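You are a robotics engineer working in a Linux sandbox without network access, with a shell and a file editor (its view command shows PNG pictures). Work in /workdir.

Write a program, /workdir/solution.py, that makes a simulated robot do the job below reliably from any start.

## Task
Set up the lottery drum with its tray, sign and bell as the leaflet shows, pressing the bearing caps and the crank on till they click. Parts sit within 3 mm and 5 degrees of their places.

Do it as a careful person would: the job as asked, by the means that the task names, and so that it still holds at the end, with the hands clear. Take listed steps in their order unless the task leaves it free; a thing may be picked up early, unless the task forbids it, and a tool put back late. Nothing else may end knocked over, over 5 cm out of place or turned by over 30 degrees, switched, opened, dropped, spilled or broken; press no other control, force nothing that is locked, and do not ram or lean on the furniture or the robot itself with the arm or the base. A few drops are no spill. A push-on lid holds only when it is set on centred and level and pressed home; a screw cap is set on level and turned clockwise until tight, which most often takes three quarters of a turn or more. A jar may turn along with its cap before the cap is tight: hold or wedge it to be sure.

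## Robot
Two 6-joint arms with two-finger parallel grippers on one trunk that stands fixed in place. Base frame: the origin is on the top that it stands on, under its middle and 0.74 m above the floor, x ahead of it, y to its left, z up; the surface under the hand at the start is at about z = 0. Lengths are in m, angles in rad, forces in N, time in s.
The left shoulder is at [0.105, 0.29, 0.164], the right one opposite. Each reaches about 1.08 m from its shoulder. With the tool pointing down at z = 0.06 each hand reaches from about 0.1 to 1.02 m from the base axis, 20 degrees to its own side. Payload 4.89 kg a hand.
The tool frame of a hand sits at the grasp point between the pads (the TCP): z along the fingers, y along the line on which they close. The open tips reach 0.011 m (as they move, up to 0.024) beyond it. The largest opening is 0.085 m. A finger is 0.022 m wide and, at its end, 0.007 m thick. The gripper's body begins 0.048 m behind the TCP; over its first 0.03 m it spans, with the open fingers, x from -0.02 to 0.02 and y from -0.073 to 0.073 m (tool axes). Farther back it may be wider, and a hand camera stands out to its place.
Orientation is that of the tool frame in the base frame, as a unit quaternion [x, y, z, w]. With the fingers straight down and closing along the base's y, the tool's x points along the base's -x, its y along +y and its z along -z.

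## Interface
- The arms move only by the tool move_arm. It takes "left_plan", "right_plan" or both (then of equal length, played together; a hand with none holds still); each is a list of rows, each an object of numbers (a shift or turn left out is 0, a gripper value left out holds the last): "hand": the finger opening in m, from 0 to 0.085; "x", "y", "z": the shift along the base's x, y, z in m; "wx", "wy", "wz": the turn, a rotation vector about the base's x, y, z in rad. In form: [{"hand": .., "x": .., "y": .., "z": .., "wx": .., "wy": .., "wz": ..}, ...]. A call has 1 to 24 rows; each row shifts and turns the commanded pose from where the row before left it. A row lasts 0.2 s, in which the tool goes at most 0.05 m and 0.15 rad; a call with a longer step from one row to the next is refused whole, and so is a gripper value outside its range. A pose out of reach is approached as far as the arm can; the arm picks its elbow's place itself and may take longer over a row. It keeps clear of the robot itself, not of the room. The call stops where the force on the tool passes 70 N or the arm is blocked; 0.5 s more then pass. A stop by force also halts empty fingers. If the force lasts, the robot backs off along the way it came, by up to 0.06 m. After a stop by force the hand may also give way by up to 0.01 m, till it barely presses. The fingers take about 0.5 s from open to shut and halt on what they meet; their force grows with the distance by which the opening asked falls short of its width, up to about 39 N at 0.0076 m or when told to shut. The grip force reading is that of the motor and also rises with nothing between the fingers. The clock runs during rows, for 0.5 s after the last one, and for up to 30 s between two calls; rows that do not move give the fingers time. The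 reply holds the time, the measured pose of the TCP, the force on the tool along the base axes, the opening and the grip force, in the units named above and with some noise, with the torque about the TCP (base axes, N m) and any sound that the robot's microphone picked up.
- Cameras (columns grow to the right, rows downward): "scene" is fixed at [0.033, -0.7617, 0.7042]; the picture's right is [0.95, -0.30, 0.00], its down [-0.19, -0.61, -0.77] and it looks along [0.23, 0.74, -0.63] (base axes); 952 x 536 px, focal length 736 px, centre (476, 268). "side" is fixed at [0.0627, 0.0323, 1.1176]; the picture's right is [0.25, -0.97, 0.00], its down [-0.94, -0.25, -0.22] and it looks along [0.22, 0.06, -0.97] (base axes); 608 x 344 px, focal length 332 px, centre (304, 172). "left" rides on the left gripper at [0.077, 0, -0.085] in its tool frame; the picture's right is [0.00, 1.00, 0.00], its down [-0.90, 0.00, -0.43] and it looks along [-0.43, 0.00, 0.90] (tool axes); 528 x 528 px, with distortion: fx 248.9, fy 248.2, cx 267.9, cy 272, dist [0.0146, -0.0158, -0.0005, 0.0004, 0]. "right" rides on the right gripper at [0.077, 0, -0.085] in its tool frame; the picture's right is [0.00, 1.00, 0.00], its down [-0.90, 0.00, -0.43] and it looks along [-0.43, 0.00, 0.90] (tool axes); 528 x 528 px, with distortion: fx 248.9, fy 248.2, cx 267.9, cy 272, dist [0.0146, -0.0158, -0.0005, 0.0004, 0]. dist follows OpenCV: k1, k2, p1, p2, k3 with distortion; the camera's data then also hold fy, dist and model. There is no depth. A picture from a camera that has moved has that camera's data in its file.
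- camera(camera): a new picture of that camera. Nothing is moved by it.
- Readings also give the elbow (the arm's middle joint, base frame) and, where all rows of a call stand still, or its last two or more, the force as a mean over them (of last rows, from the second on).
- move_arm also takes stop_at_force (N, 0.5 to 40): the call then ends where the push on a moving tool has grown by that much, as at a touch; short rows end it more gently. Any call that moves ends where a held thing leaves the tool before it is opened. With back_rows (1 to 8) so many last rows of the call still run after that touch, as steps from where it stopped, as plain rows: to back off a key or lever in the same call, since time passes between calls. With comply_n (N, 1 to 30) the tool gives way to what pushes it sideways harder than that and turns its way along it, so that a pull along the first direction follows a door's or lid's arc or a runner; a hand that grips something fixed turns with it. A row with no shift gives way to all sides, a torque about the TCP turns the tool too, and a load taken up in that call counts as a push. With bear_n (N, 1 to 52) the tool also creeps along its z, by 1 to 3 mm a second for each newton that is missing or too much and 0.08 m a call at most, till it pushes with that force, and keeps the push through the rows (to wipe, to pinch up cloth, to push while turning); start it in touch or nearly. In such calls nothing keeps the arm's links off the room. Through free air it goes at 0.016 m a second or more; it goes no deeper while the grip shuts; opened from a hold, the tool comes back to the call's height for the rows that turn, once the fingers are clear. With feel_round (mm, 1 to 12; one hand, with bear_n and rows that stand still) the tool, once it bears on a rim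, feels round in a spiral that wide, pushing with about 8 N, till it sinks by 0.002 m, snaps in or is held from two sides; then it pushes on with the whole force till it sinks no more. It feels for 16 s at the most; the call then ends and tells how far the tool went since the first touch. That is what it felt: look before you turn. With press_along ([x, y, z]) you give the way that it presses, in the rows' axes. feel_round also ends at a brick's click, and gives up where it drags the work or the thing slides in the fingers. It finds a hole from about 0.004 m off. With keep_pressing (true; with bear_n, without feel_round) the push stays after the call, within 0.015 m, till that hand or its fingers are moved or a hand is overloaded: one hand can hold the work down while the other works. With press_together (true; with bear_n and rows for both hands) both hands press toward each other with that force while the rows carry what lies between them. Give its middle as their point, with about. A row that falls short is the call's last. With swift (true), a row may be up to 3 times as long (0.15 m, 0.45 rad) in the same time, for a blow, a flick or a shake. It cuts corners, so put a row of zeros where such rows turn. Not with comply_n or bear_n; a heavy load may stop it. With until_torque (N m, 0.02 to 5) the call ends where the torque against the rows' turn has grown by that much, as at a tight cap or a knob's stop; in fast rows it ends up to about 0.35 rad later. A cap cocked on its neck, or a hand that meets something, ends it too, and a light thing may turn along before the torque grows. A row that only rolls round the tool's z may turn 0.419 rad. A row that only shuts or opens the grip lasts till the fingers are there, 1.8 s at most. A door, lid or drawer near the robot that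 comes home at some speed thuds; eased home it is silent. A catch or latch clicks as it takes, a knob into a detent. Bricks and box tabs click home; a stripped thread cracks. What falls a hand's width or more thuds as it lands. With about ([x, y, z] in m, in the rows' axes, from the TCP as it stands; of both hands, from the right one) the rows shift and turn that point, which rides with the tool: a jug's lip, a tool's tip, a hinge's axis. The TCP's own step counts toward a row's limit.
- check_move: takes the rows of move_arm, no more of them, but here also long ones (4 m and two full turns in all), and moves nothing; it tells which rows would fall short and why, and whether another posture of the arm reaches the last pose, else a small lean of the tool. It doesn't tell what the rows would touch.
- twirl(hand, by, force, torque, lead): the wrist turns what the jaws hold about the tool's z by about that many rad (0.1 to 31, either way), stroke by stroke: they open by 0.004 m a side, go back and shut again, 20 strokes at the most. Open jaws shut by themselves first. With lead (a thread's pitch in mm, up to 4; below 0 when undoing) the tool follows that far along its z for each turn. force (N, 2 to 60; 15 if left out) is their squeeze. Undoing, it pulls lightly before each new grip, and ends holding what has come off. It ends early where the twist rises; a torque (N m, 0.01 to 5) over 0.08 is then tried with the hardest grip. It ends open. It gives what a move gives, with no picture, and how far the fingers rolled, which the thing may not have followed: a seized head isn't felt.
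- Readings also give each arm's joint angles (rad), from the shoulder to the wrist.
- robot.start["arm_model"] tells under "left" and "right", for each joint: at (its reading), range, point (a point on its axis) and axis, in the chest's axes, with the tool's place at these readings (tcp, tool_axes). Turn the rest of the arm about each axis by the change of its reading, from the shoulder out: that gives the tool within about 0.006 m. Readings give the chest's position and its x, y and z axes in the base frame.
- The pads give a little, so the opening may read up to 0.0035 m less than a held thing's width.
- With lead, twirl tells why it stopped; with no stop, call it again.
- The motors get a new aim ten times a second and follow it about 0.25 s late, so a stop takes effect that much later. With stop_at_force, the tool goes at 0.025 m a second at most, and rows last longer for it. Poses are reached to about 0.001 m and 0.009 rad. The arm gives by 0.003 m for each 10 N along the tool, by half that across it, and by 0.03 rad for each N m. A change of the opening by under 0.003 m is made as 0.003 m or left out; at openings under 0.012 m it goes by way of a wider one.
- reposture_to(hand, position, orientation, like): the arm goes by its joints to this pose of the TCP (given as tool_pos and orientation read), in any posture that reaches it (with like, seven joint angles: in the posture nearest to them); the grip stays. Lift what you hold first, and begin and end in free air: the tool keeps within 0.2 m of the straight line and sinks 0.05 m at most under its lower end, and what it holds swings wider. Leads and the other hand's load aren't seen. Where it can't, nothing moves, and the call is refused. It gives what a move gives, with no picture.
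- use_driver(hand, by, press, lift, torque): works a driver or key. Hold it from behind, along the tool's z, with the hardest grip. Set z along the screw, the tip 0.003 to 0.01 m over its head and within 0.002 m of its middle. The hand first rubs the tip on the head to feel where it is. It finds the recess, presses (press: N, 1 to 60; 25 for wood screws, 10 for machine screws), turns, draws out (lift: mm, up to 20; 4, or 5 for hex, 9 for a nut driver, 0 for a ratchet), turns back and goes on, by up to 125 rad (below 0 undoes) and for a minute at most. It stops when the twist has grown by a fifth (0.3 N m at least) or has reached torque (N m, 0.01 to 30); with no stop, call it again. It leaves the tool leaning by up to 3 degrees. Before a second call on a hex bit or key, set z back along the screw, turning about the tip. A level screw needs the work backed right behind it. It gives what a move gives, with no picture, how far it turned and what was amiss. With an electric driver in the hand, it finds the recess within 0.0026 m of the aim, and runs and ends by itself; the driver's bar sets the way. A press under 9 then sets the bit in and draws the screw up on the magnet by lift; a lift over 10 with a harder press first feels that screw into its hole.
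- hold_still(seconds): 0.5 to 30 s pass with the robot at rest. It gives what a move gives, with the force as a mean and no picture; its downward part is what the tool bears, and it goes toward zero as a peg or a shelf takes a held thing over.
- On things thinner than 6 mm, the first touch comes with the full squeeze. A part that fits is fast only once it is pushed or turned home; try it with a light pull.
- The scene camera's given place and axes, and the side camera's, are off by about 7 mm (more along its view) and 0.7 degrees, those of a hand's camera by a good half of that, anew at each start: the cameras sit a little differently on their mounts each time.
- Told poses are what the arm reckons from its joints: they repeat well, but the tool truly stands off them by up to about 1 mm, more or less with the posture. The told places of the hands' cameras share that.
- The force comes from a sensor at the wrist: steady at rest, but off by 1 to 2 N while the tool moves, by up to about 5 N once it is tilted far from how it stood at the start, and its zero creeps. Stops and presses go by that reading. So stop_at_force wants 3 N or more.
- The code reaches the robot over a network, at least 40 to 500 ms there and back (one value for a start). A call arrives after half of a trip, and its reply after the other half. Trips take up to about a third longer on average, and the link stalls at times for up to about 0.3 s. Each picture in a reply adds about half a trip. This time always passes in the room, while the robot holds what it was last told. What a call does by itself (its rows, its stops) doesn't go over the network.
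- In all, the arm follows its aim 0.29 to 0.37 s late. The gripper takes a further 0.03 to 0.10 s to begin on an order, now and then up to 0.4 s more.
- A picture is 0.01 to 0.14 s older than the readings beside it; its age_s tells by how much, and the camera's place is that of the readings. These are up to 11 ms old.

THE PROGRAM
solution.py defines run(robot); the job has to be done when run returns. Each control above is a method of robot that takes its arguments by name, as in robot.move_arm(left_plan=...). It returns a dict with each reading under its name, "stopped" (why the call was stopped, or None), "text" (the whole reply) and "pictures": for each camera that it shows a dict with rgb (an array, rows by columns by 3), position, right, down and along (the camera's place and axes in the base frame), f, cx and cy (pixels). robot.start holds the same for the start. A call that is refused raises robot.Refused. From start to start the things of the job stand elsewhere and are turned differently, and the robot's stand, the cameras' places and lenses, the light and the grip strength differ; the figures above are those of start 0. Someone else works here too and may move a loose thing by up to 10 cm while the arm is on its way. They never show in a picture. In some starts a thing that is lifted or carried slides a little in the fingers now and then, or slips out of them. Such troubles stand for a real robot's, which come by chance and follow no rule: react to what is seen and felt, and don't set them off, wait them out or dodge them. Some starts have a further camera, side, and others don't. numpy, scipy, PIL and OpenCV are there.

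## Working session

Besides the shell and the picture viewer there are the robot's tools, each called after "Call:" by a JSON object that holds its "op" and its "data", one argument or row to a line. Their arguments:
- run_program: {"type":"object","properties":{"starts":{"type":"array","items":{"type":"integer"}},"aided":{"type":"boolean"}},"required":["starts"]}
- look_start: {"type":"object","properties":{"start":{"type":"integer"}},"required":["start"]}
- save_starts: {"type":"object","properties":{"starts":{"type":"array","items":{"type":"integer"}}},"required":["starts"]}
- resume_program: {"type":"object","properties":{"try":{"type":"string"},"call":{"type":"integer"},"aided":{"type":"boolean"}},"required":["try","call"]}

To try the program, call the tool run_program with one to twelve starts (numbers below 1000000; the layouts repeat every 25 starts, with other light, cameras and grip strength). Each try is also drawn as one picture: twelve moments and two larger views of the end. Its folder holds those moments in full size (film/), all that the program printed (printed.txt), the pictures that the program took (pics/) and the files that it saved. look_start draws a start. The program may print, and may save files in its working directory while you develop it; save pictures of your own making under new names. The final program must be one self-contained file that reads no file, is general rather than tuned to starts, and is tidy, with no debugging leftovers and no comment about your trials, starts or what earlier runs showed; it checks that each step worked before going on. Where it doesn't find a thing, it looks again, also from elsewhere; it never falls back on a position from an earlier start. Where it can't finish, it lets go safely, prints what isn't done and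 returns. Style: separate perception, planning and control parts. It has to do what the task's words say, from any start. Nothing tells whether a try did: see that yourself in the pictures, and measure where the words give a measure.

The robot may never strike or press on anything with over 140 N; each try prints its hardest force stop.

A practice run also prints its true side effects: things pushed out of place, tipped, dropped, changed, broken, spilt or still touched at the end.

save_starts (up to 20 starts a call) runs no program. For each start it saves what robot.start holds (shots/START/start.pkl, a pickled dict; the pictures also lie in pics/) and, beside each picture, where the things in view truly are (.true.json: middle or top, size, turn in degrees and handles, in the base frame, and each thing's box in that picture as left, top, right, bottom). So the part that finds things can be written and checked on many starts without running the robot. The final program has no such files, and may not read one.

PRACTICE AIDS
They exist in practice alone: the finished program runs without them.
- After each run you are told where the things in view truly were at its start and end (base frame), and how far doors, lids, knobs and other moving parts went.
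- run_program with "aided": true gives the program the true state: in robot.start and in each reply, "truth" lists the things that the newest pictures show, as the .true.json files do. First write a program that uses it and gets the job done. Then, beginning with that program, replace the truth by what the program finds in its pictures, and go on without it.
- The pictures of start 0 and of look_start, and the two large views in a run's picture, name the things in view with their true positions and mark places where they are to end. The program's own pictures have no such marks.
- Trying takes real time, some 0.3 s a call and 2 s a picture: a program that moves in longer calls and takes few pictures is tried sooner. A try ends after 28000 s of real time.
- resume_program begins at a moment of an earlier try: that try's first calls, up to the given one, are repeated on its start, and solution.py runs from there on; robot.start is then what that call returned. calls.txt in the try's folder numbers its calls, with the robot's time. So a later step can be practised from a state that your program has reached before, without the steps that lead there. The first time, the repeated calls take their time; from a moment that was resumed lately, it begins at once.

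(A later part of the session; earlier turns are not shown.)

```bash
cd /workdir && cat src/c_robot.py src/f_control.py
```

```text
# =============================================================================
# The robot: its joints, its links as balls and its gripper as solids
# =============================================================================

HANDS = ("left", "right")
OTHER = {"left": "right", "right": "left"}
MIRROR = {"left": np.array([1.0, -1.0, 1.0, 1.0]), "right": np.ones(4)}
ARM_FOOT = np.array([0.06, -0.42, 0.0])
SHOULDER_HEIGHT, UPPER_ARM, FOREARM, WRIST_LINK, TOOL_LENGTH = 0.164, 0.425, 0.3922, 0.1, 0.242
UPPER_ARM_SIDE, FOREARM_SIDE, WRIST_SIDE = 0.138, 0.007, 0.134
JOINT_LOW = np.array([-2.85, -1.55, 0.25, -1.05, 0.35, -2.92])
JOINT_HIGH = np.array([2.85, 1.85, 2.78, 4.65, 2.79, 2.92])
WIDEST = 0.085
DOWN = np.diag([-1.0, 1.0, -1.0, 1.0])
CAMERA = shift(0.077, 0, -0.085) @ turn(-25.5 * DEG * Y) @ turn(90 * DEG * Z)

# Balls along the arm: from which joint to which, how many, their radius, and how far the robot keeps off them.
LINKS = ((0, 0, 1, 0.08, 0.012), (0, 1, 4, 0.066, 0.022), (1, 2, 3, 0.066, 0.022), (2, 3, 9, 0.056, 0.024),
         (3, 4, 3, 0.066, 0.042), (4, 5, 10, 0.047, 0.016), (5, 6, 4, 0.05, 0.008), (6, 7, 3, 0.05, 0.008),
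         (7, 8, 3, 0.046, 0.008))
LINK_OF_BALL = np.concatenate([[index] * link[2] for index, link in enumerate(LINKS)])
BALL_RADII, BALL_MARGINS = np.array([link[3:] for link in LINKS])[LINK_OF_BALL].T


def mirrored(hand, poses):
    return poses * MIRROR[hand] * MIRROR[hand][:, None]


def forward(hand, joints):
    """The tool's poses and the centres of the arm's balls for rows of joint angles."""
    pan, lift, bend, pitch, yaw, roll = np.atleast_2d(joints).T[:, :, None]
    ahead, aside = np.cos(pan) * X + np.sin(pan) * Y, np.cos(pan) * Y - np.sin(pan) * X

    def leaning(angle):
        return np.sin(angle) * ahead + np.cos(angle) * Z

    link = leaning(lift + bend + np.pi / 2 - pitch)
    along = np.cos(yaw) * aside + np.sin(yaw) * np.cross(aside, link)
    across = -np.cos(roll) * link - np.sin(roll) * np.cross(along, link)
    chain = np.cumsum(np.broadcast_arrays(
        ARM_FOOT, SHOULDER_HEIGHT * Z, UPPER_ARM_SIDE * aside, UPPER_ARM * leaning(lift),
        (FOREARM_SIDE - UPPER_ARM_SIDE) * aside, FOREARM * leaning(lift + bend),
        (WRIST_SIDE - FOREARM_SIDE) * aside, WRIST_LINK * link, 0.075 * along), axis=0)
    poses = np.tile(np.eye(4), (len(pan), 1, 1))
    poses[:, :3] = np.stack([across, np.cross(along, across), along, chain[7] + TOOL_LENGTH * along], axis=2)
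    balls = [chain[a] + share * (chain[b] - chain[a]) for a, b, count, *_ in LINKS for share in np.linspace(0, 1, count)]
    return mirrored(hand, poses), np.stack(balls, axis=1) * MIRROR[hand][:3]


def joints_for(hand, pose):
    """The elbow-up joint angles for a pose of the tool, or None where it is out of reach."""
    pose = mirrored(hand, pose)
    along = pose[:3, 2]
    wrist = pose[:3, 3] - TOOL_LENGTH * along - ARM_FOOT - SHOULDER_HEIGHT * Z
    reach = np.hypot(*wrist[:2])
    if reach < WRIST_SIDE + 0.02:
        return None
    pan = np.arctan2(wrist[1], wrist[0]) - np.arcsin(WRIST_SIDE / reach)
    ahead, aside = np.array([np.cos(pan), np.sin(pan), 0]), np.array([-np.sin(pan), np.cos(pan), 0])
    link = unit(np.cross(along, aside))
    out, up = (wrist - WRIST_LINK * link) @ np.c_[ahead, Z]
    cosine = (out ** 2 + up ** 2 - UPPER_ARM ** 2 - FOREARM ** 2) / (2 * UPPER_ARM * FOREARM)
    if abs(cosine) > 1:
        return None
    bend = np.arccos(cosine)
    lift = np.arctan2(out, up) - np.arctan2(FOREARM * np.sin(bend), UPPER_ARM + FOREARM * cosine)
    pitch = 1.8 + wrap(lift + bend + np.pi / 2 - np.arctan2(link @ ahead, link[2]) - 1.8)
    roll = np.arctan2(-np.cross(along, link) @ pose[:3, 0], -link @ pose[:3, 0])
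    joints = np.array([pan, lift, bend, pitch, np.arccos(np.clip(along @ aside, -1, 1)), roll])
    return joints if np.all((joints > JOINT_LOW) & (joints < JOINT_HIGH)) else None


def fingertip(opening):
    """How far the fingertips reach beyond the TCP."""
    return 57.15 * MM * np.sqrt(1 - (opening / 2 / (57.15 * MM) - 0.1045) ** 2) - 32.6 * MM


@functools.lru_cache(maxsize=None)
def _gripper(opening):
    half, tip = opening / 2, fingertip(opening * MM) / MM
    widest = 61 + 12 * opening / 85
    pieces = (([(half, tip), (half + 7, tip), (half + 13, tip - 9), (half + 13, tip - 42), (half, tip - 42)], 11.2),
              ([(half + 2, tip - 38), (half + 14, tip - 38), (half + 31, tip - 44), (half + 31, tip - 58),
                (half + 2, tip - 58)], 16),
              ([(half + 2, tip - 48), (half + 31, tip - 48), (widest, -62), (widest, -92), (12, -92), (8, -75)], 20))
    solids = [Solid(np.array([(x, side * y, z) for y, z in points for x in (-depth, depth)]) * MM)
              for points, depth in pieces for side in (-1, 1)]
    palm = [(i * x, j * y, z) for x, y, z in ((15, 26, -48), (21, 42, -72), (26, 42, -100)) for i in (-1, 1) for j in (-1, 1)]
    solids += [Solid(np.array(palm) * MM), turned([(-170, 40), (-98, 40)], None, sides=12),
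               box((-53, -28), (-18, 18), (-121, -83)), box((35, 99), (-18, 18), (-122, -86))]
    return Shape(solids, spacing=8 * MM)


def gripper(opening):
    return _gripper(int(round(opening / MM)))


MAST = Shape(
    [turned([(0, 52), (52, 52)], None, sides=12), turned([(52, 25), (90, 25)], None, sides=12),
     box((-118, 77), (-42, 42), (86, 107)),
     Solid(np.array([(x + i, j, z) for x, z in ((0, 100), (-140, 1120)) for i in (-24, 24) for j in (-24, 24)]) * MM)],
    spacing=20 * MM)
ARM_FEET = Shape([turned([(0, 76), (230, 76)], None, centre=ARM_FOOT * MIRROR[hand][:3] / MM, sides=12) for hand in HANDS],
                 spacing=20 * MM)

# =============================================================================
# Control
# =============================================================================

ROW_KEYS = ("x", "y", "z", "wx", "wy", "wz")
MOST_ROWS, LONGEST_ROW, WIDEST_TURN = 24, 0.045, 0.14
GIVE = 0.15 * MM  # for each newton across the tool; along it the arm gives twice as much


class Trouble(Exception):
    """A step has not gone as it should."""


class Arms:
    """Moves the arms and keeps their readings and the poses that they were last told."""

    def __init__(self, robot):
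        self.robot = robot
        self.reading = robot.start
        self.aim = {hand: self.pose(hand) for hand in HANDS}
        self.clicks = 0

    def pose(self, hand):
        rotation = Rotation.from_quat(self.reading[hand + "_orientation"]).as_matrix()
        return frame(rotation, self.reading[hand + "_tool_pos"])

    def joints(self, hand):
        exact = joints_for(hand, self.pose(hand))
        told = np.delete(self.reading[hand + "_joint angles"], 2)
        return exact if exact is not None and np.abs(exact - told).max() < 0.05 else told

    def force(self, hand):
        return np.array(self.reading[hand + "_wrist_force"])

    def opening(self, hand):
        return float(np.clip(self.reading[hand + "_width"], 0, WIDEST))

    def picture(self, hand):
        return self.robot.camera(camera=hand)["pictures"][hand]

    def _rows(self, hand, poses):
        steps = [np.r_[b[:3, 3] - a[:3, 3], rotation_between(a, b)] for a, b in zip([self.aim[hand]] + poses, poses)]
        return [dict(zip(ROW_KEYS, map(float, step))) for step in steps]

    def short_of(self, hand, poses):
        """The first pose on a way that the robot says it would not get to, or None."""
        picked = [poses[k] for k in np.unique(np.linspace(0, len(poses) - 1, MOST_ROWS).astype(int))]
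        try:
            answer = self.robot.check_move(**{hand + "_plan": self._rows(hand, picked)})
        except self.robot.Refused:
            return None
        row = re.search(r"row (\d+)", answer.get(hand + " hand would fall short", ""))
        return picked[int(row.group(1)) - 1] if row else None

    def play(self, plans, opening=None, **options):
        """Takes each hand through its list of poses, a row for each.  Tells why it stopped early, if it did."""
        rows = {hand: self._rows(hand, poses) for hand, poses in plans.items()}
        for hand in rows:
            if opening is not None:
                rows[hand][0]["hand"] = float(opening)
        for start in range(0, max(map(len, rows.values())), MOST_ROWS):
            call = {hand + "_plan": rows[hand][start:start + MOST_ROWS] for hand in rows}
            self.reading = self.robot.move_arm(**call, **options)
            self.clicks += bool(re.search("snap|click", str(self.reading.get("heard"))))
            if self.reading["stopped"]:
                self.aim.update({hand: self.pose(hand) for hand in plans})
                return self.reading["stopped"]
        self.aim.update({hand: poses[-1] for hand, poses in plans.items()})
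        return None

    def follow(self, hand, poses, rooms, opening=None):
        """Goes along a planned way, the slower the less room there is."""
        picked, last = [], self.aim[hand]
        for index, pose in enumerate(poses):
            if index + 1 < len(poses):
                distance, angle = gap(last, poses[index + 1])
                share = np.clip(rooms[max(0, index - 2):index + 5].min() / FAR, 0.3, 1.0)
                if distance < share * LONGEST_ROW and angle < share * WIDEST_TURN:
                    continue
            picked += _rows_to(last, pose, LONGEST_ROW)
            last = pose
        self._arrive(hand, self.play({hand: picked}, opening))

    def straight(self, hand, target, step=0.02, opening=None):
        """Goes straight to a pose through free air."""
        self._arrive(hand, self.play({hand: _rows_to(self.aim[hand], target, step)}, opening))

    def _arrive(self, hand, stopped):
        distance, angle = gap(self.aim[hand], self.pose(hand))
        if distance > 1.5 * MM or angle > 0.7 * DEG:
            self.aim[hand] = self.pose(hand)
        if stopped or distance > 6 * MM or angle > 3 * DEG:
            raise Trouble(f"the {hand} hand did not get there ({stopped or 'it fell short'})")

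    def feel(self, hand, target, force, step=0.004):
        """Goes straight toward a pose until it is pushed back with a force.  Tells whether it was."""
        return bool(self.play({hand: _rows_to(self.aim[hand], target, step)}, stop_at_force=force))

    def set_fingers(self, hand, opening):
        self.play({hand: [self.aim[hand]] * 2}, opening)

    def rest(self, hand):
        self.play({hand: [self.aim[hand]] * 2})

    def settle(self, hand, target, point=(0, 0, 0)):
        """Nudges the hand until a point that it carries reads where a pose of the tool would have it."""
        for _ in range(3):
            pose = self.pose(hand)
            if np.linalg.norm(place(target, point) - place(pose, point)) < 0.3 * MM and gap(target, pose)[1] < 0.3 * DEG:
                return
            self.play({hand: [target @ inverse(pose) @ self.aim[hand]] * 2})

    def nudge(self, ways, rows=1):
        """Shifts hands from wherever the robot is holding them, also against a push."""
        self.play({hand: [shift(*way * (row + 1) / rows) @ self.aim[hand] for row in range(rows)] for hand, way in ways.items()})
        self.aim.update({hand: self.pose(hand) for hand in ways})

    def bear(self, hand, way, force, rows=5, **options):
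        """Pushes along a way with a force."""
        self.play({hand: [self.aim[hand]] * rows}, bear_n=force, press_along=list(map(float, way)), **options)
        self.aim[hand] = self.pose(hand)

    def unload(self, zeros):
        """Lets hands give way until their forces read about as they did in free air."""
        for _ in range(4):
            pushes = {hand: self.force(hand) - zero for hand, zero in zeros.items()}
            if max(map(np.linalg.norm, pushes.values())) < 3:
                return
            alongs = {hand: self.pose(hand)[:3, 2] for hand in zeros}
            self.nudge({hand: GIVE * (push + alongs[hand] * (push @ alongs[hand])) for hand, push in pushes.items()}, 2)


def _rows_to(start, end, step):
    distance, angle = gap(start, end)
    count = max(1, int(np.ceil(max(distance / step, angle / min(WIDEST_TURN, 5 * step)))))
    way, spin = end[:3, 3] - start[:3, 3], rotation_between(start, end)
    return [shift(*way * share) @ turn(spin * share, start[:3, 3]) @ start for share in np.arange(1, count + 1) / count]


# A held part: its pose in the tool's frame, how the hand's camera saw it there, and where it is meant to go.
Load = namedtuple("Load", "shape pose name grasp seen target")
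CRUISE = 0.21  # hands and loads travel above all parts


class Pilot:
    """Takes the hands and their loads from place to place on planned ways, and takes their pictures."""

    def __init__(self, arms, scene):
        self.arms, self.scene = arms, scene
        self.loads = dict.fromkeys(HANDS)
        self.mounts = {hand: np.eye(4) for hand in HANDS}
        self.shunned = {hand: [] for hand in HANDS}

    def obstacles(self, *left_out):
        fixed = [(NEXT_PLACE, self.scene.poses["leaflet"])] if "leaflet" in self.scene.poses else []
        return self.scene.bodies(*left_out) + fixed + [(MAST, SAME)]

    def space(self, hand, *left_out, alone=False):
        other = OTHER[hand]
        arm = (None, WIDEST, None) if alone else (self.arms.joints(other), self.arms.opening(other), self.loads[other])
        return Space(hand, self.scene.walls, self.obstacles(*left_out), *arm, self.shunned[hand])

    def spaces(self, *left_out):
        return {hand: self.space(hand, *left_out, alone=True) for hand in HANDS}

    def view(self, hand, picture=None):
        bodies = [(MAST, SAME)] + [(gripper(self.arms.opening(h)), self.arms.pose(h)) for h in HANDS] + self.carried(hand)
        balls = np.vstack([forward(h, self.arms.joints(h))[1][0] for h in HANDS]), np.tile(BALL_RADII, 2)
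        return View(picture or self.arms.picture(hand), self.mounts[hand], bodies, balls)

    def carried(self, *left_out):
        return [(load.shape, self.arms.pose(hand) @ load.pose) for hand, load in self.loads.items() if load and hand not in left_out]

    def cruise(self, hand):
        """The height of the tool at which what hangs under it passes over everything."""
        load = self.loads[hand]
        if "leaflet" not in self.scene.poses:
            return 0.42
        return CRUISE + (place(load.pose, load.shape.corners)[:, 2].max() if load else 0.02)

    def go_over(self, hand, goal, opening=None):
        """Takes a hand to a pose or to joint angles; where these are low, only as far as the top of the way down."""
        joints = goal if np.ndim(goal) == 1 else joints_for(hand, goal)
        width = max(self.arms.opening(hand), opening or 0)
        for _ in range(4 if joints is not None else 0):
            route = plan_route(self.space(hand), self.arms.joints(hand), joints, width, self.loads[hand], self.cruise(hand))
            if route is None:
                break
            poses, rooms = route
            barred = self.arms.short_of(hand, poses)
            if barred is None:
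                aside = np.linalg.norm(poses[:, :2, 3] - poses[-1, :2, 3], axis=1) > 0.1 * MM
                sinking = np.append(np.diff(poses[:, 2, 3]) < 0, True) & ~aside & (poses[:, 2, 3] < self.cruise(hand) + 5 * MM)
                top = min(np.flatnonzero(~sinking).max(initial=-1) + 2, len(poses))
                return self.arms.follow(hand, poses[:top], rooms[:top], opening)
            self.shun(hand, barred)
        raise Trouble(f"there is no free way for the {hand} hand")

    def come_down(self, hand, goal):
        """Lowers a hand to a pose under it, ready to stop at a touch."""
        if gap(self.arms.aim[hand], goal)[0] < MM:
            return
        start = self.arms.aim[hand]
        if self.space(hand).room_along(between(start, goal), self.arms.opening(hand), self.loads[hand]) < -MM:
            raise Trouble(f"the way down is not free for the {hand} hand")
        if self.arms.feel(hand, goal, 8, 0.005):
            self.arms.straight(hand, start, 0.01)
            raise Trouble(f"the {hand} hand was stopped on its way down")

    def go(self, hand, goal, opening=None):
        self.go_over(hand, goal, opening)
        if np.ndim(goal) == 2:
            self.come_down(hand, goal)

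    def shun(self, hand, pose):
        joints = joints_for(hand, pose)
        if joints is not None:
            self.shunned[hand].append(joints)

    def make_way(self, hand, *tools):
        """Parks the other arm where it leaves this hand room at and over some poses."""
        other, arms = OTHER[hand], self.arms
        now, options = arms.joints(other), parks(self.space(other))
        options = list(options[np.argsort(np.abs(options - now).max(axis=1))])
        if arms.pose(other)[2, 3] > 0.4:
            options.insert(0, now)
        park, _ = plan_park(hand, options, np.vstack([*work_of(hand, *tools), arms.joints(hand)]), WIDEST)
        if park is not None and park is not now:
            self.go(other, park)

    def go_to_best(self, hands, poses, costs, opening=None, margin=0.6 * TRAVEL_MARGIN):
        """Takes one of some hands to the best of some poses that it can get to.  Gives that hand and pose."""
        options = [(cost + 0.3 * (self.arms.pose(hand)[2, 3] > 0.4), hand, pose) for hand in hands
                   for cost, pose in rank_poses(self.space(hand, alone=True), poses, costs, self.arms.joints(hand),
                                                max(self.arms.opening(hand), opening or 0), self.loads[hand], margin)]
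        for _, hand, pose in sorted(options, key=first)[:4]:
            try:
                self.make_way(hand, pose)
                self.go(hand, pose, opening)
                return hand, pose
            except Trouble:
                continue
        raise Trouble("no hand can get there")
```

```bash
cd /workdir && cat src/d_perception.py
```

```text
# =============================================================================
# Perception
# =============================================================================

# Ranges of redness, yellowness and log brightness, all relative to the table's top.
COLOURS = {
    "black": ((-0.07, 0.06), (-0.09, 0.06), (-9.0, -0.62)),
    "brown": ((0.09, 0.30), (0.02, 0.22), (-2.1, -0.4)),
    "wood": ((0.035, 0.19), (0.09, 0.33), (-1.5, 0.2)),
    "gold": ((0.03, 0.22), (0.20, 0.50), (-1.6, 0.2)),
    "red": ((0.21, 1.00), (-0.10, 0.13), (-2.0, 0.0)),
    "rack": ((0.01, 0.11), (0.02, 0.14), (-2.1, -0.7)),
    "card": ((0.025, 0.30), (0.02, 0.30), (-1.3, 0.1)),
    "handle": ((0.05, 0.28), (0.00, 0.18), (-2.6, -0.8)),
}
SOFTNESS = (0.012, 0.012, 0.12)


def _tones(light):
    """Redness, yellowness and log brightness of each pixel, taking the bright grey in the picture as white."""
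    samples = light[::4, ::4].reshape(-1, 3) + 1e-4
    logs = np.log(samples)
    casts, cast = logs[:, ::2] - logs[:, 1:2], np.zeros(2)
    bright = logs[:, 1] > np.percentile(logs[:, 1], 55)
    for radius in (0.6, 0.4, 0.2, 0.15):
        offset = np.linalg.norm(casts - cast, axis=1)
        grey = bright & (offset <= max(radius, np.percentile(offset[bright], 3)))
        cast = np.median(casts[grey], axis=0)
    levels = (cv2.GaussianBlur(light, (0, 0), 0.6) / np.median(samples[grey], axis=0)) ** (1 / 2.2) + 0.04
    total = levels.sum(axis=2)
    return np.dstack([(levels[..., 0] - levels[..., 1]) / total, (levels[..., 1] - levels[..., 2]) / total, np.log(total / 3)])


class View:
    """One picture of a hand's camera, with what the robot itself hides in it."""

    def __init__(self, picture, mount, bodies, balls):
        axes = Rotation.from_matrix(np.c_[picture["right"], picture["down"], picture["along"]]).as_matrix()
        self.told, self.mount = frame(axes, picture["position"]), mount
        self.focal = np.array([picture["f"], picture.get("fy", picture["f"])])
        self.middle = np.array([picture["cx"], picture["cy"]])
        self.lens = np.array(picture.get("dist", np.zeros(5)), float)
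        self.light = (picture["rgb"].astype(np.float32) / 255) ** 2.2
        self.tones = _tones(self.light)
        self.size = np.array(self.light.shape[1::-1])
        self.bodies, self.balls = bodies, balls
        self._maps, self._blocked = {}, None

    @property
    def pose(self):
        return self.told @ self.mount

    @property
    def eye(self):
        return self.pose[:3, 3]

    def project(self, points):
        """Pixels of points; those that the lens does not take in land far outside."""
        local = place(inverse(self.pose), points)
        flat = np.clip(local[..., :2] / np.maximum(local[..., 2:], 1e-4), -1.6, 1.6)
        x, y = flat[..., 0], flat[..., 1]
        k1, k2, p1, p2, _ = self.lens
        square = np.minimum(x * x + y * y, 2.4)
        bent = flat * (1 + square * (k1 + square * k2))[..., None]
        bent += np.stack([2 * p1 * x * y + p2 * (square + 2 * x * x), p1 * (square + 2 * y * y) + 2 * p2 * x * y], axis=-1)
        return bent * self.focal + self.middle

    def colour(self, name):
        """How well each pixel matches a colour, from 0 to 1."""
        if name not in self._maps:
            low, high = np.array(COLOURS[name], np.float32).T
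            inside = np.minimum(self.tones - low, high - self.tones) / np.array(SOFTNESS, np.float32)
            self._maps[name] = np.clip(0.5 + 0.35 * inside.min(axis=2), 0, 1)
        return self._maps[name]

    def read(self, image, pixels):
        column, row = np.moveaxis(np.clip(np.rint(pixels), 0, self.size - 1).astype(int), -1, 0)
        return image[row, column]

    def framed(self, pixels):
        return np.all((pixels > 4) & (pixels < self.size - 5), axis=-1)

    def behind_robot(self, points):
        """Which points have a part of the robot between them and the camera."""
        eye, sights = self.eye, points - self.eye
        hidden = np.zeros(len(points), bool)
        for shape, pose in self.bodies:
            into = inverse(pose)
            hidden |= shape.hides(place(into, points), place(into, eye))
        centres, radii = self.balls
        shares = np.clip(sights @ (centres - eye).T / (sights ** 2).sum(axis=1)[:, None], 0, 1)
        return hidden | (np.linalg.norm(eye + shares[..., None] * sights[:, None] - centres, axis=2) < radii).any(axis=1)

    def open(self, pixels):
        """Which pixels show the room, not the robot."""
        if self._blocked is None:
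            grid = np.stack(np.meshgrid(*(np.arange(2, size, 6.0) for size in self.size)), axis=-1)
            rays = np.dstack([(grid - self.middle) / self.focal, np.ones(grid.shape[:2])]) @ self.pose[:3, :3].T
            lengths = np.minimum(1.0, (self.eye[2] - 0.01) / np.maximum(-rays[..., 2:], 1e-6))
            hidden = self.behind_robot((self.eye + rays * lengths).reshape(-1, 3)).reshape(grid.shape[:2])
            blocked = cv2.resize(hidden.astype(np.uint8), tuple(self.size), interpolation=cv2.INTER_NEAREST)
            near = cv2.dilate(blocked, np.ones((29, 29), np.uint8)) & (self.colour("black") > 0.5)
            _, labels = cv2.connectedComponents(near | blocked)
            self._blocked = cv2.dilate(np.isin(labels, labels[blocked > 0]).astype(np.uint8), np.ones((7, 7), np.uint8)) > 0
        return self.framed(pixels) & ~self.read(self._blocked, pixels)


def _behind(view, points, others):
    """Which points have one of some things, given as shapes and poses, between them and the camera."""
    hidden = np.zeros(len(points), bool)
    for shape, pose in others:
        into = inverse(pose)
        hidden |= shape.hides(place(into, points), place(into, view.eye))
    return hidden


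def _edges_in(view, shape, pose):
    """The shape's edge points that face the camera: their indices, pixels, outward directions, and which are outline."""
    sights = unit(place(inverse(pose), view.eye) - shape.edge_points)
    front = [(normals * sights).sum(axis=1) > 0.0 for normals in shape.edge_faces]
    rim = front[0] != front[1]
    picked = np.flatnonzero(rim | (front[0] & ~shape.edge_rounded))
    local = shape.edge_points[picked]
    outward = shape.edge_faces[0][picked] + shape.edge_faces[1][picked]
    pixels, along, out = view.project(place(pose, local + MM * np.array([0 * local, shape.edge_ways[picked], outward])))
    across = unit(along - pixels)[:, ::-1] * (1, -1)
    across *= np.where((across * (out - pixels)).sum(axis=1) < 0, -1, 1)[:, None]
    return picked, pixels, across, rim[picked]


class Edges:
    """The edge points of a shape that a view shows, each with the steps in brightness found across it."""

    def __init__(self, view, shape, pose, others, reach, held=False):
        picked, pixels, across, rim = _edges_in(view, shape, pose)
        points = place(pose, shape.edge_points[picked])
        seen = view.framed(pixels) & ~shape.hides(shape.edge_points[picked], place(inverse(pose), view.eye))
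        picked, pixels, across, rim, points = (a[seen] for a in (picked, pixels, across, rim, points))
        side = (across @ view.pose[:3, :2].T) * np.linalg.norm(points - view.eye, axis=1)[:, None] * 2.5 / view.focal[0]
        beside = np.vstack([points - side, points + side])
        hidden = _behind(view, beside, others) | (view.behind_robot(beside) if held else ~view.open(view.project(beside)))
        seen = ~hidden.reshape(2, -1).any(axis=0)
        picked, pixels, across, rim = (a[seen] for a in (picked, pixels, across, rim))

        offsets = pixels[None] - pixels[:, None]
        apart = np.abs(np.einsum("ijk,ik->ij", offsets, across))
        aside = np.abs(np.einsum("ijk,ik->ij", offsets, across[:, ::-1] * (1, -1)))
        crowded = (apart > 0.7) & (apart < 3.0) & (aside < 4) & (np.abs(across @ across.T) > 0.93)
        kept = rim | ~(crowded & rim).any(axis=1)
        self.view, self.local, self.groups = view, shape.edge_points[picked[kept]], shape.edge_colours[picked[kept]]
        self.pixels, self.across, self.rim = pixels[kept], across[kept], rim[kept]
        self.weights = np.where(self.rim, 1.0, 0.6) * np.where((crowded & kept).any(axis=1)[kept], 0.3, 1.0)
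        self.steps, self.strengths = self._scan(reach) if kept.any() else np.zeros((2, 0, 3))

    def _scan(self, reach):
        """The three strongest steps across each edge point: how far out they lie and how strong they are."""
        places = np.arange(-reach - 1.5, reach + 1.6, 0.5)
        lines = self.pixels[:, None] + places[:, None] * self.across[:, None]
        profile = 0
        for aside in (-1.5, -0.5, 0.5, 1.5):
            spots = (lines + aside * (self.across[:, ::-1] * (1, -1))[:, None]).astype(np.float32)
            profile = profile + cv2.remap(self.view.light, spots[..., 0], spots[..., 1], cv2.INTER_CUBIC) / 4
        slope = np.linalg.norm(profile[:, 4:] - profile[:, :-4], axis=2)
        level = np.linalg.norm(profile[:, 4:] + profile[:, :-4], axis=2)[:, 1:-1] + 0.03
        before, here, after = slope[:, :-2], slope[:, 1:-1], slope[:, 2:]
        strength = np.where((here > before) & (here >= after), here / level, 0.0)
        spot = places[3:-3] + 0.25 * (before - after) / np.minimum(before - 2 * here + after, -1e-9)
        best = np.argsort(-strength, axis=1)[:, :3]
        return np.take_along_axis(spot, best, axis=1), np.take_along_axis(strength, best, axis=1)

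    def match(self, pose, spread):
        """For the shape at a pose: how far each point is from its likeliest step, and how well that fits."""
        moved = ((self.view.project(place(pose, self.local)) - self.pixels) * self.across).sum(axis=1)
        misses = self.steps - moved[:, None]
        fits = np.clip((self.strengths - 0.03) / 0.17, 0, 1) / (1 + (misses / spread) ** 2) ** 2
        best, rows = fits.argmax(axis=1), np.arange(len(fits))
        return misses[rows, best], fits[rows, best]

    def slopes(self, pose, axes):
        """How each point moves across its edge with a shift and turn in some axes."""
        points = place(pose, self.local)
        here = self.view.project(points)
        gradient = np.stack([((self.view.project(points + 1e-5 * way) - here) * self.across).sum(axis=1) / 1e-5
                             for way in axes[:3, :3].T], axis=1)
        return np.c_[gradient, np.cross(place(inverse(axes), points), gradient)]


# How far a pose may be off in a fit: its shift, then its turn.
FIXED = 1e-6
LYING = np.array([15 * MM, 15 * MM, FIXED, FIXED, FIXED, 12 * DEG])
SEATED = np.array([1.5 * MM] * 3 + [1.5 * DEG] * 3)
IN_PADS = np.array([2 * MM, FIXED, 5 * MM, FIXED, 3 * DEG, FIXED])
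MOUNT_SPREAD = np.array([4 * MM] * 3 + [0.5 * DEG] * 3)


def fit(shape, pose, views, others=(), spread=LYING, axes=None, reaches=(7, 4, 2.5), held=False, calibrate=False):
    """Moves a shape's pose, within the spread of a shift and turn in some axes, until its edges lie on the pictures'.

    With calibrate, the mount of the views' camera is corrected as well.
    """
    axes = shift(*place(pose, shape.centre)) if axes is None else axes
    count = 12 if calibrate else 6
    prior = np.diag(1 / np.r_[spread, MOUNT_SPREAD][:count] ** 2)
    state, start = np.zeros(count), pose
    for reach in reaches:
        sets = [edges for view in views for edges in [Edges(view, shape, pose, others, reach, held)] if len(edges.local) > 3]
        for width in np.array([0.6, 0.45, 0.35, 0.3]) * reach:
            matrix, vector = prior.copy(), -prior @ state
            for edges in sets:
                misses, fits = edges.match(pose, width)
                slopes = edges.slopes(pose, axes)
                if calibrate:
                    slopes = np.c_[slopes, -edges.slopes(pose, edges.view.pose)]
                weights = fits * edges.weights * min(1.0, 60 / len(fits)) / (0.5 * width) ** 2
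                matrix += slopes.T @ (slopes * weights[:, None])
                vector += slopes.T @ (misses * weights)
            step = np.linalg.solve(matrix, vector)
            state += step
            pose = axes @ twist(state[:6]) @ inverse(axes) @ start
            if calibrate:
                views[0].mount[:] = views[0].mount @ twist(step[6:])
    return pose


def _mean_of_groups(values, groups):
    """A mean in which each group of points counts about the same, and how much there was to go by."""
    parts = [(values[groups == name].mean(), min((groups == name).sum() / 12, 1.0)) for name in set(groups)]
    weight = sum(share for _, share in parts)
    return sum(value * share for value, share in parts) / max(weight, 1e-9), weight


def likeness(shape, pose, views, others=(), held=False):
    """How well pictures show a shape at a pose, from 0 to 1, and the largest share of it that one of them takes in."""
    scores, weights, largest = [], [], 0.0
    for view in views:
        eye = place(inverse(pose), view.eye)
        facing = (shape.skin_normals * unit(eye - shape.skin)).sum(axis=1) > 0.25
        facing &= np.isin(shape.skin_colours, list(COLOURS))
        facing[facing] = ~shape.hides(shape.skin[facing] + 0.1 * MM * shape.skin_normals[facing], eye)
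        points, names = place(pose, shape.skin[facing]), shape.skin_colours[facing]
        pixels = view.project(points)
        seen = (view.framed(pixels) & ~view.behind_robot(points)) if held else view.open(pixels)
        seen[seen] = ~_behind(view, points[seen], others)
        edges = Edges(view, shape, pose, others, 2.5, held) if seen.sum() > 4 else None
        if edges is None or len(edges.local) < 5:
            continue
        matches = np.zeros(len(points))
        for name in set(names):
            matches[names == name] = view.read(view.colour(name), pixels[names == name])
        colour, _ = _mean_of_groups(matches[seen], names[seen])
        counted = edges.rim | (edges.groups == "")
        support, _ = _mean_of_groups(edges.match(pose, 2.0)[1][counted], edges.groups[counted])
        scores.append(np.sqrt((0.1 + 0.9 * colour) * support ** 1.5))
        weights.append(seen.mean() ** 2 / np.linalg.norm(eye - shape.centre))
        largest = max(largest, seen.mean())
    return (np.average(scores, weights=weights) if scores else 0.0), largest


# A patch of the table: the pose of its middle, and how far it reaches along that pose's x and y.
Area = namedtuple("Area", "middle reach")


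def grid_of(area, step):
    xs, ys = (np.arange(-reach, reach + step / 2, step) for reach in area.reach)
    return place(area.middle, xs[:, None, None] * X + ys[:, None] * Y)


def _colourful(shape, height, views, grid, step, others, count):
    """The points of a grid at which the pictures show most of a shape's colours."""
    points, total, weight = grid.reshape(-1, 3) + height * Z, 0.0, 0.15
    for view in views:
        pixels = view.project(points)
        found = np.max([view.read(view.colour(name), pixels) for name in set(shape.skin_colours) & set(COLOURS)], axis=0)
        seen = view.open(pixels)
        seen[seen & (found > 0.1)] = ~_behind(view, points[seen & (found > 0.1)], others)
        total, weight = total + found * seen, weight + seen
    evidence, size = (total / weight).reshape(grid.shape[:2]), 0.45 * shape.radius / step
    evidence = cv2.GaussianBlur(evidence, (0, 0), size) - 0.7 * cv2.GaussianBlur(evidence, (0, 0), 3 * size)
    peaks = (evidence == cv2.dilate(evidence, np.ones((5, 5)))) & (evidence > 0.03)
    return grid[peaks][np.argsort(-evidence[peaks])[:count]]


def _contrasts(shape, pose, views, shifts):
    """For a pose under each of some shifts: how much more the shape's colours lie within its outline than around it."""
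    total, weight = np.zeros(len(shifts)), 0.25
    for view in views:
        facing = (shape.skin_normals * unit(place(inverse(pose), view.eye) - shape.skin)).sum(axis=1) > 0.3
        facing = np.flatnonzero(facing & np.isin(shape.skin_colours, list(COLOURS)))
        facing = facing[::max(1, len(facing) // 120)]
        picked, _, across, rim = _edges_in(view, shape, pose)
        rim = np.flatnonzero(rim & np.isin(shape.edge_colours[picked], list(COLOURS)))
        rim = rim[::max(1, len(rim) // 60)]
        margin = np.clip(0.12 * shape.radius * view.focal[0] / np.linalg.norm(place(pose, shape.centre) - view.eye), 2.5, 9)
        means = []
        for points, out, names in ((shape.skin[facing], 0.0, shape.skin_colours[facing]),
                                   (shape.edge_points[picked[rim]], margin * across[rim], shape.edge_colours[picked[rim]])):
            spots, found, counted = view.project(place(pose, points) + shifts[:, None]) + out, 0.0, 1e-6
            seen = view.open(spots)
            for name in set(names):
                own = names == name
                share = 1 / np.sqrt(own.sum())
                found = found + share * (view.read(view.colour(name), spots[:, own]) * seen[:, own]).sum(axis=1)
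                counted = counted + share * seen[:, own].sum(axis=1)
            means.append((found / counted, seen.mean(axis=1) if len(names) else 0.0))
        total += (means[0][0] - 0.8 * means[1][0]) * means[0][1] ** 2
        weight += means[0][1] ** 2
    return total / weight


def _best_views(views, shape, point, count):
    """The views that take in most of a shape at a point, from nearest."""
    around = point + 0.6 * shape.radius * np.vstack([np.zeros(3), X, -X, Y, -Y])
    worth = [view.open(view.project(around)).mean() ** 3 / np.linalg.norm(view.eye - point) for view in views]
    return [views[k] for k in np.argsort(worth)[::-1][:count] if worth[k] > 0.1]


def _scored(shape, pose, views, others):
    """Fits a rough pose in the views that show it best.  Gives its likeness and the fitted pose."""
    near = _best_views(views, shape, place(pose, shape.centre), 4)
    pixels = shape.radius * near[0].focal[0] / np.linalg.norm(near[0].eye - pose[:3, 3]) if near else 0
    pose = fit(shape, pose, near, others, reaches=(np.clip(0.2 * pixels, 5, 10), 4, 2.5))
    return likeness(shape, pose, near, others)[0], pose


def polish(shape, pose, views, others):
    """Fits a pose and poses around it, the half-turned one too, for as long as that improves the likeness."""
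    best, step = _scored(shape, pose, views, others), max(4 * MM, shape.radius / 11)
    for _ in range(4):
        score, pose = best
        changes = [shift(*step * way) for way in (X, -X, Y, -Y)] + [turn(np.pi * Z, pose[:3, 3])]
        changes += [turn(angle * DEG * Z, place(pose, shape.centre)) for angle in (-9, 9)]
        best = max([best] + [_scored(shape, change @ pose, views, others) for change in changes], key=first)
        if best[0] < score + 0.02:
            break
    return best


def _refined(shape, guesses, views, others, count):
    """Fits the most promising of some guessed poses.  Gives them best first, each with its likeness."""
    guesses, tried, found = sorted(guesses, key=first, reverse=True), [], []

    def beside(one, other):
        return np.linalg.norm(place(one, shape.centre) - place(other, shape.centre)) < shape.radius

    for contrast, pose in guesses:
        if contrast < max(0.12, 0.4 * guesses[0][0]) or len(tried) >= count:
            break
        close = [old for old in tried if beside(old, pose)]
        if len(close) < max(4, count // 3) and not any(gap(old, pose)[1] < 25 * DEG for old in close):
            tried.append(pose)
            found.append(_scored(shape, pose, views, others))
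    found.sort(key=first, reverse=True)
    for index, (score, pose) in enumerate(found):
        if index == 0 or (score > 0.6 * found[0][0] and sum(beside(pose, other) for _, other in found[:index]) < 2):
            found[index] = max(found[index], polish(shape, pose, views, others), key=first)
    return sorted(found, key=first, reverse=True)


def search(shape, rests, turns, views, area, others=(), floor=lambda points: 0 * points[..., 0], seeds=8):
    """Likely poses of a shape that rests in an area, best first, each with its likeness."""
    step = max(6 * MM, shape.radius / 6)
    grid = grid_of(area, step)
    grid[..., 2] = floor(grid)
    shifts = max(3 * MM, shape.radius / 9) * np.array([(i, j, 0) for i in range(-4, 5) for j in range(-4, 5)])
    guesses = []
    for seed in _colourful(shape, place(rests[0], shape.centre)[2], views, grid, step, others, seeds):
        near = _best_views(views, shape, seed + place(rests[0], shape.centre), 3)
        for rest, angle in itertools.product(rests, turns) if near else []:
            pose = shift(*seed) @ turn(angle * Z) @ rest
            contrasts = _contrasts(shape, pose, near, shifts)
            guesses.append((contrasts.max(), shift(*shifts[contrasts.argmax()]) @ pose))
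    found = _refined(shape, guesses, views, others, seeds + 2 * len(rests))
    return [(score, pose) for score, pose in found if room_among(place(pose, shape.probes), others).min() > -6 * MM]


def search_leaflet(views):
    """The likeliest pose of the leaflet, which stands beyond the kit and faces the robot, with its likeness."""
    middle = shift(0.6, 0.05)
    shifts, guesses = grid_of(Area(np.eye(4), (0.14, 0.36)), 8 * MM).reshape(-1, 3), []
    for angle in np.arange(-20, 21, 4) * DEG:
        contrasts = _contrasts(LEAFLET, middle @ turn(angle * Z), views, shifts)
        guesses.append((contrasts.max(), shift(*shifts[contrasts.argmax()]) @ middle @ turn(angle * Z)))
    return (_refined(LEAFLET, guesses, views, (), 1) or [(0.0, None)])[0]


def walls_around(leaflet, views):
    """The planes of the wall behind the leaflet and of the one at the table's left edge, where a dark gap shows it."""
    along, out = np.arange(-0.55, 0.05, 0.015), np.arange(0.45, 0.9, 0.003)
    best, left = 0.1, leaflet @ shift(y=0.52)
    for angle in np.arange(-2, 2.1, 0.5) * DEG:
        axes = leaflet @ turn(angle * Z)
        points = place(axes, along[:, None, None] * X + out[:, None] * Y)
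        total, count = 0.0, 0.0
        for view in views:
            pixels = view.project(points)
            level, seen = view.read(view.tones[..., 2], pixels), view.open(pixels)
            seen = seen[:, :-4] & seen[:, 4:]
            total = total + (np.clip(level[:, :-4] - level[:, 4:], -0.1, 0.4) * seen).sum(axis=0)
            count = count + seen.sum(axis=0)
        steps = total / np.maximum(count, len(along) / 2)
        if steps.max() > best:
            best, left = steps.max(), axes @ shift(y=out[steps.argmax() + 2])
    return [-inverse(leaflet @ shift(x=0.09))[0], -inverse(left)[1]]


def search_roll(shape, pose, views, others, span):
    """Turns a shape about its own x axis, by at most a span, to where the pictures show it best."""
    spread = np.array([0.7 * MM, 0.5 * MM, 0.3 * MM, 8 * DEG, 0.2 * DEG, 0.3 * DEG])
    found = []
    for angle in np.linspace(-span, span, 1 + 2 * int(span / (9 * DEG))):
        rolled = fit(shape, pose @ turn(angle * X), views, others, spread, axes=pose)
        found.append((likeness(shape, rolled, views, others)[0], rolled))
    return max(found, key=first)


def fit_in_hand(shape, tool, pose, view):
    """The pose of a held shape in the tool's frame, given that it can only slide and turn between the pads."""
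    fitted = fit(shape, tool @ pose, [view], spread=IN_PADS, axes=tool, held=True)
    return likeness(shape, fitted, [view], held=True)[0], inverse(tool) @ fitted


class Scene:
    """Where the things stand.  A part that sits on another moves with it."""

    def __init__(self):
        self.poses, self.holders, self.walls = {}, {}, []
        self.doubtful = set()

    def add(self, name, pose, holder=None):
        self.poses[name], self.holders[name] = pose, holder

    def remove(self, name):
        del self.poses[name], self.holders[name]

    def group(self, name):
        return [name] + [part for other, holder in self.holders.items() if holder == name for part in self.group(other)]

    def move(self, name, pose):
        change = pose @ inverse(self.poses[name])
        for other in self.group(name):
            self.poses[other] = change @ self.poses[other]

    def whole(self, name):
        """The shape of a thing together with all that sits on it."""
        group, into = self.group(name), inverse(self.poses[name])
        return joined(*[(kind_of(part).shape, into @ self.poses[part]) for part in group]) if group[1:] else kind_of(name).shape

    def floor(self, points):
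        """The height of what lies under some points: the table or the base."""
        if "base" not in self.poses:
            return 0 * points[..., 0]
        return BASE_TOP * MM * np.all(np.abs(place(inverse(self.poses["base"]), points)[..., :2]) < BASE.high[:2], axis=-1)

    def bodies(self, *left_out):
        return [(kind_of(name).shape, pose) for name, pose in self.poses.items() if name not in left_out]

    def seat(self, name):
        return self.poses["base"] @ STEPS[name].seat

    def roll_of(self, name):
        """How far the drum or the crank is turned about the axle from where the leaflet shows it."""
        relative = inverse(self.seat(name)) @ self.poses[name]
        return np.arctan2(relative[2, 1], relative[1, 1])
```

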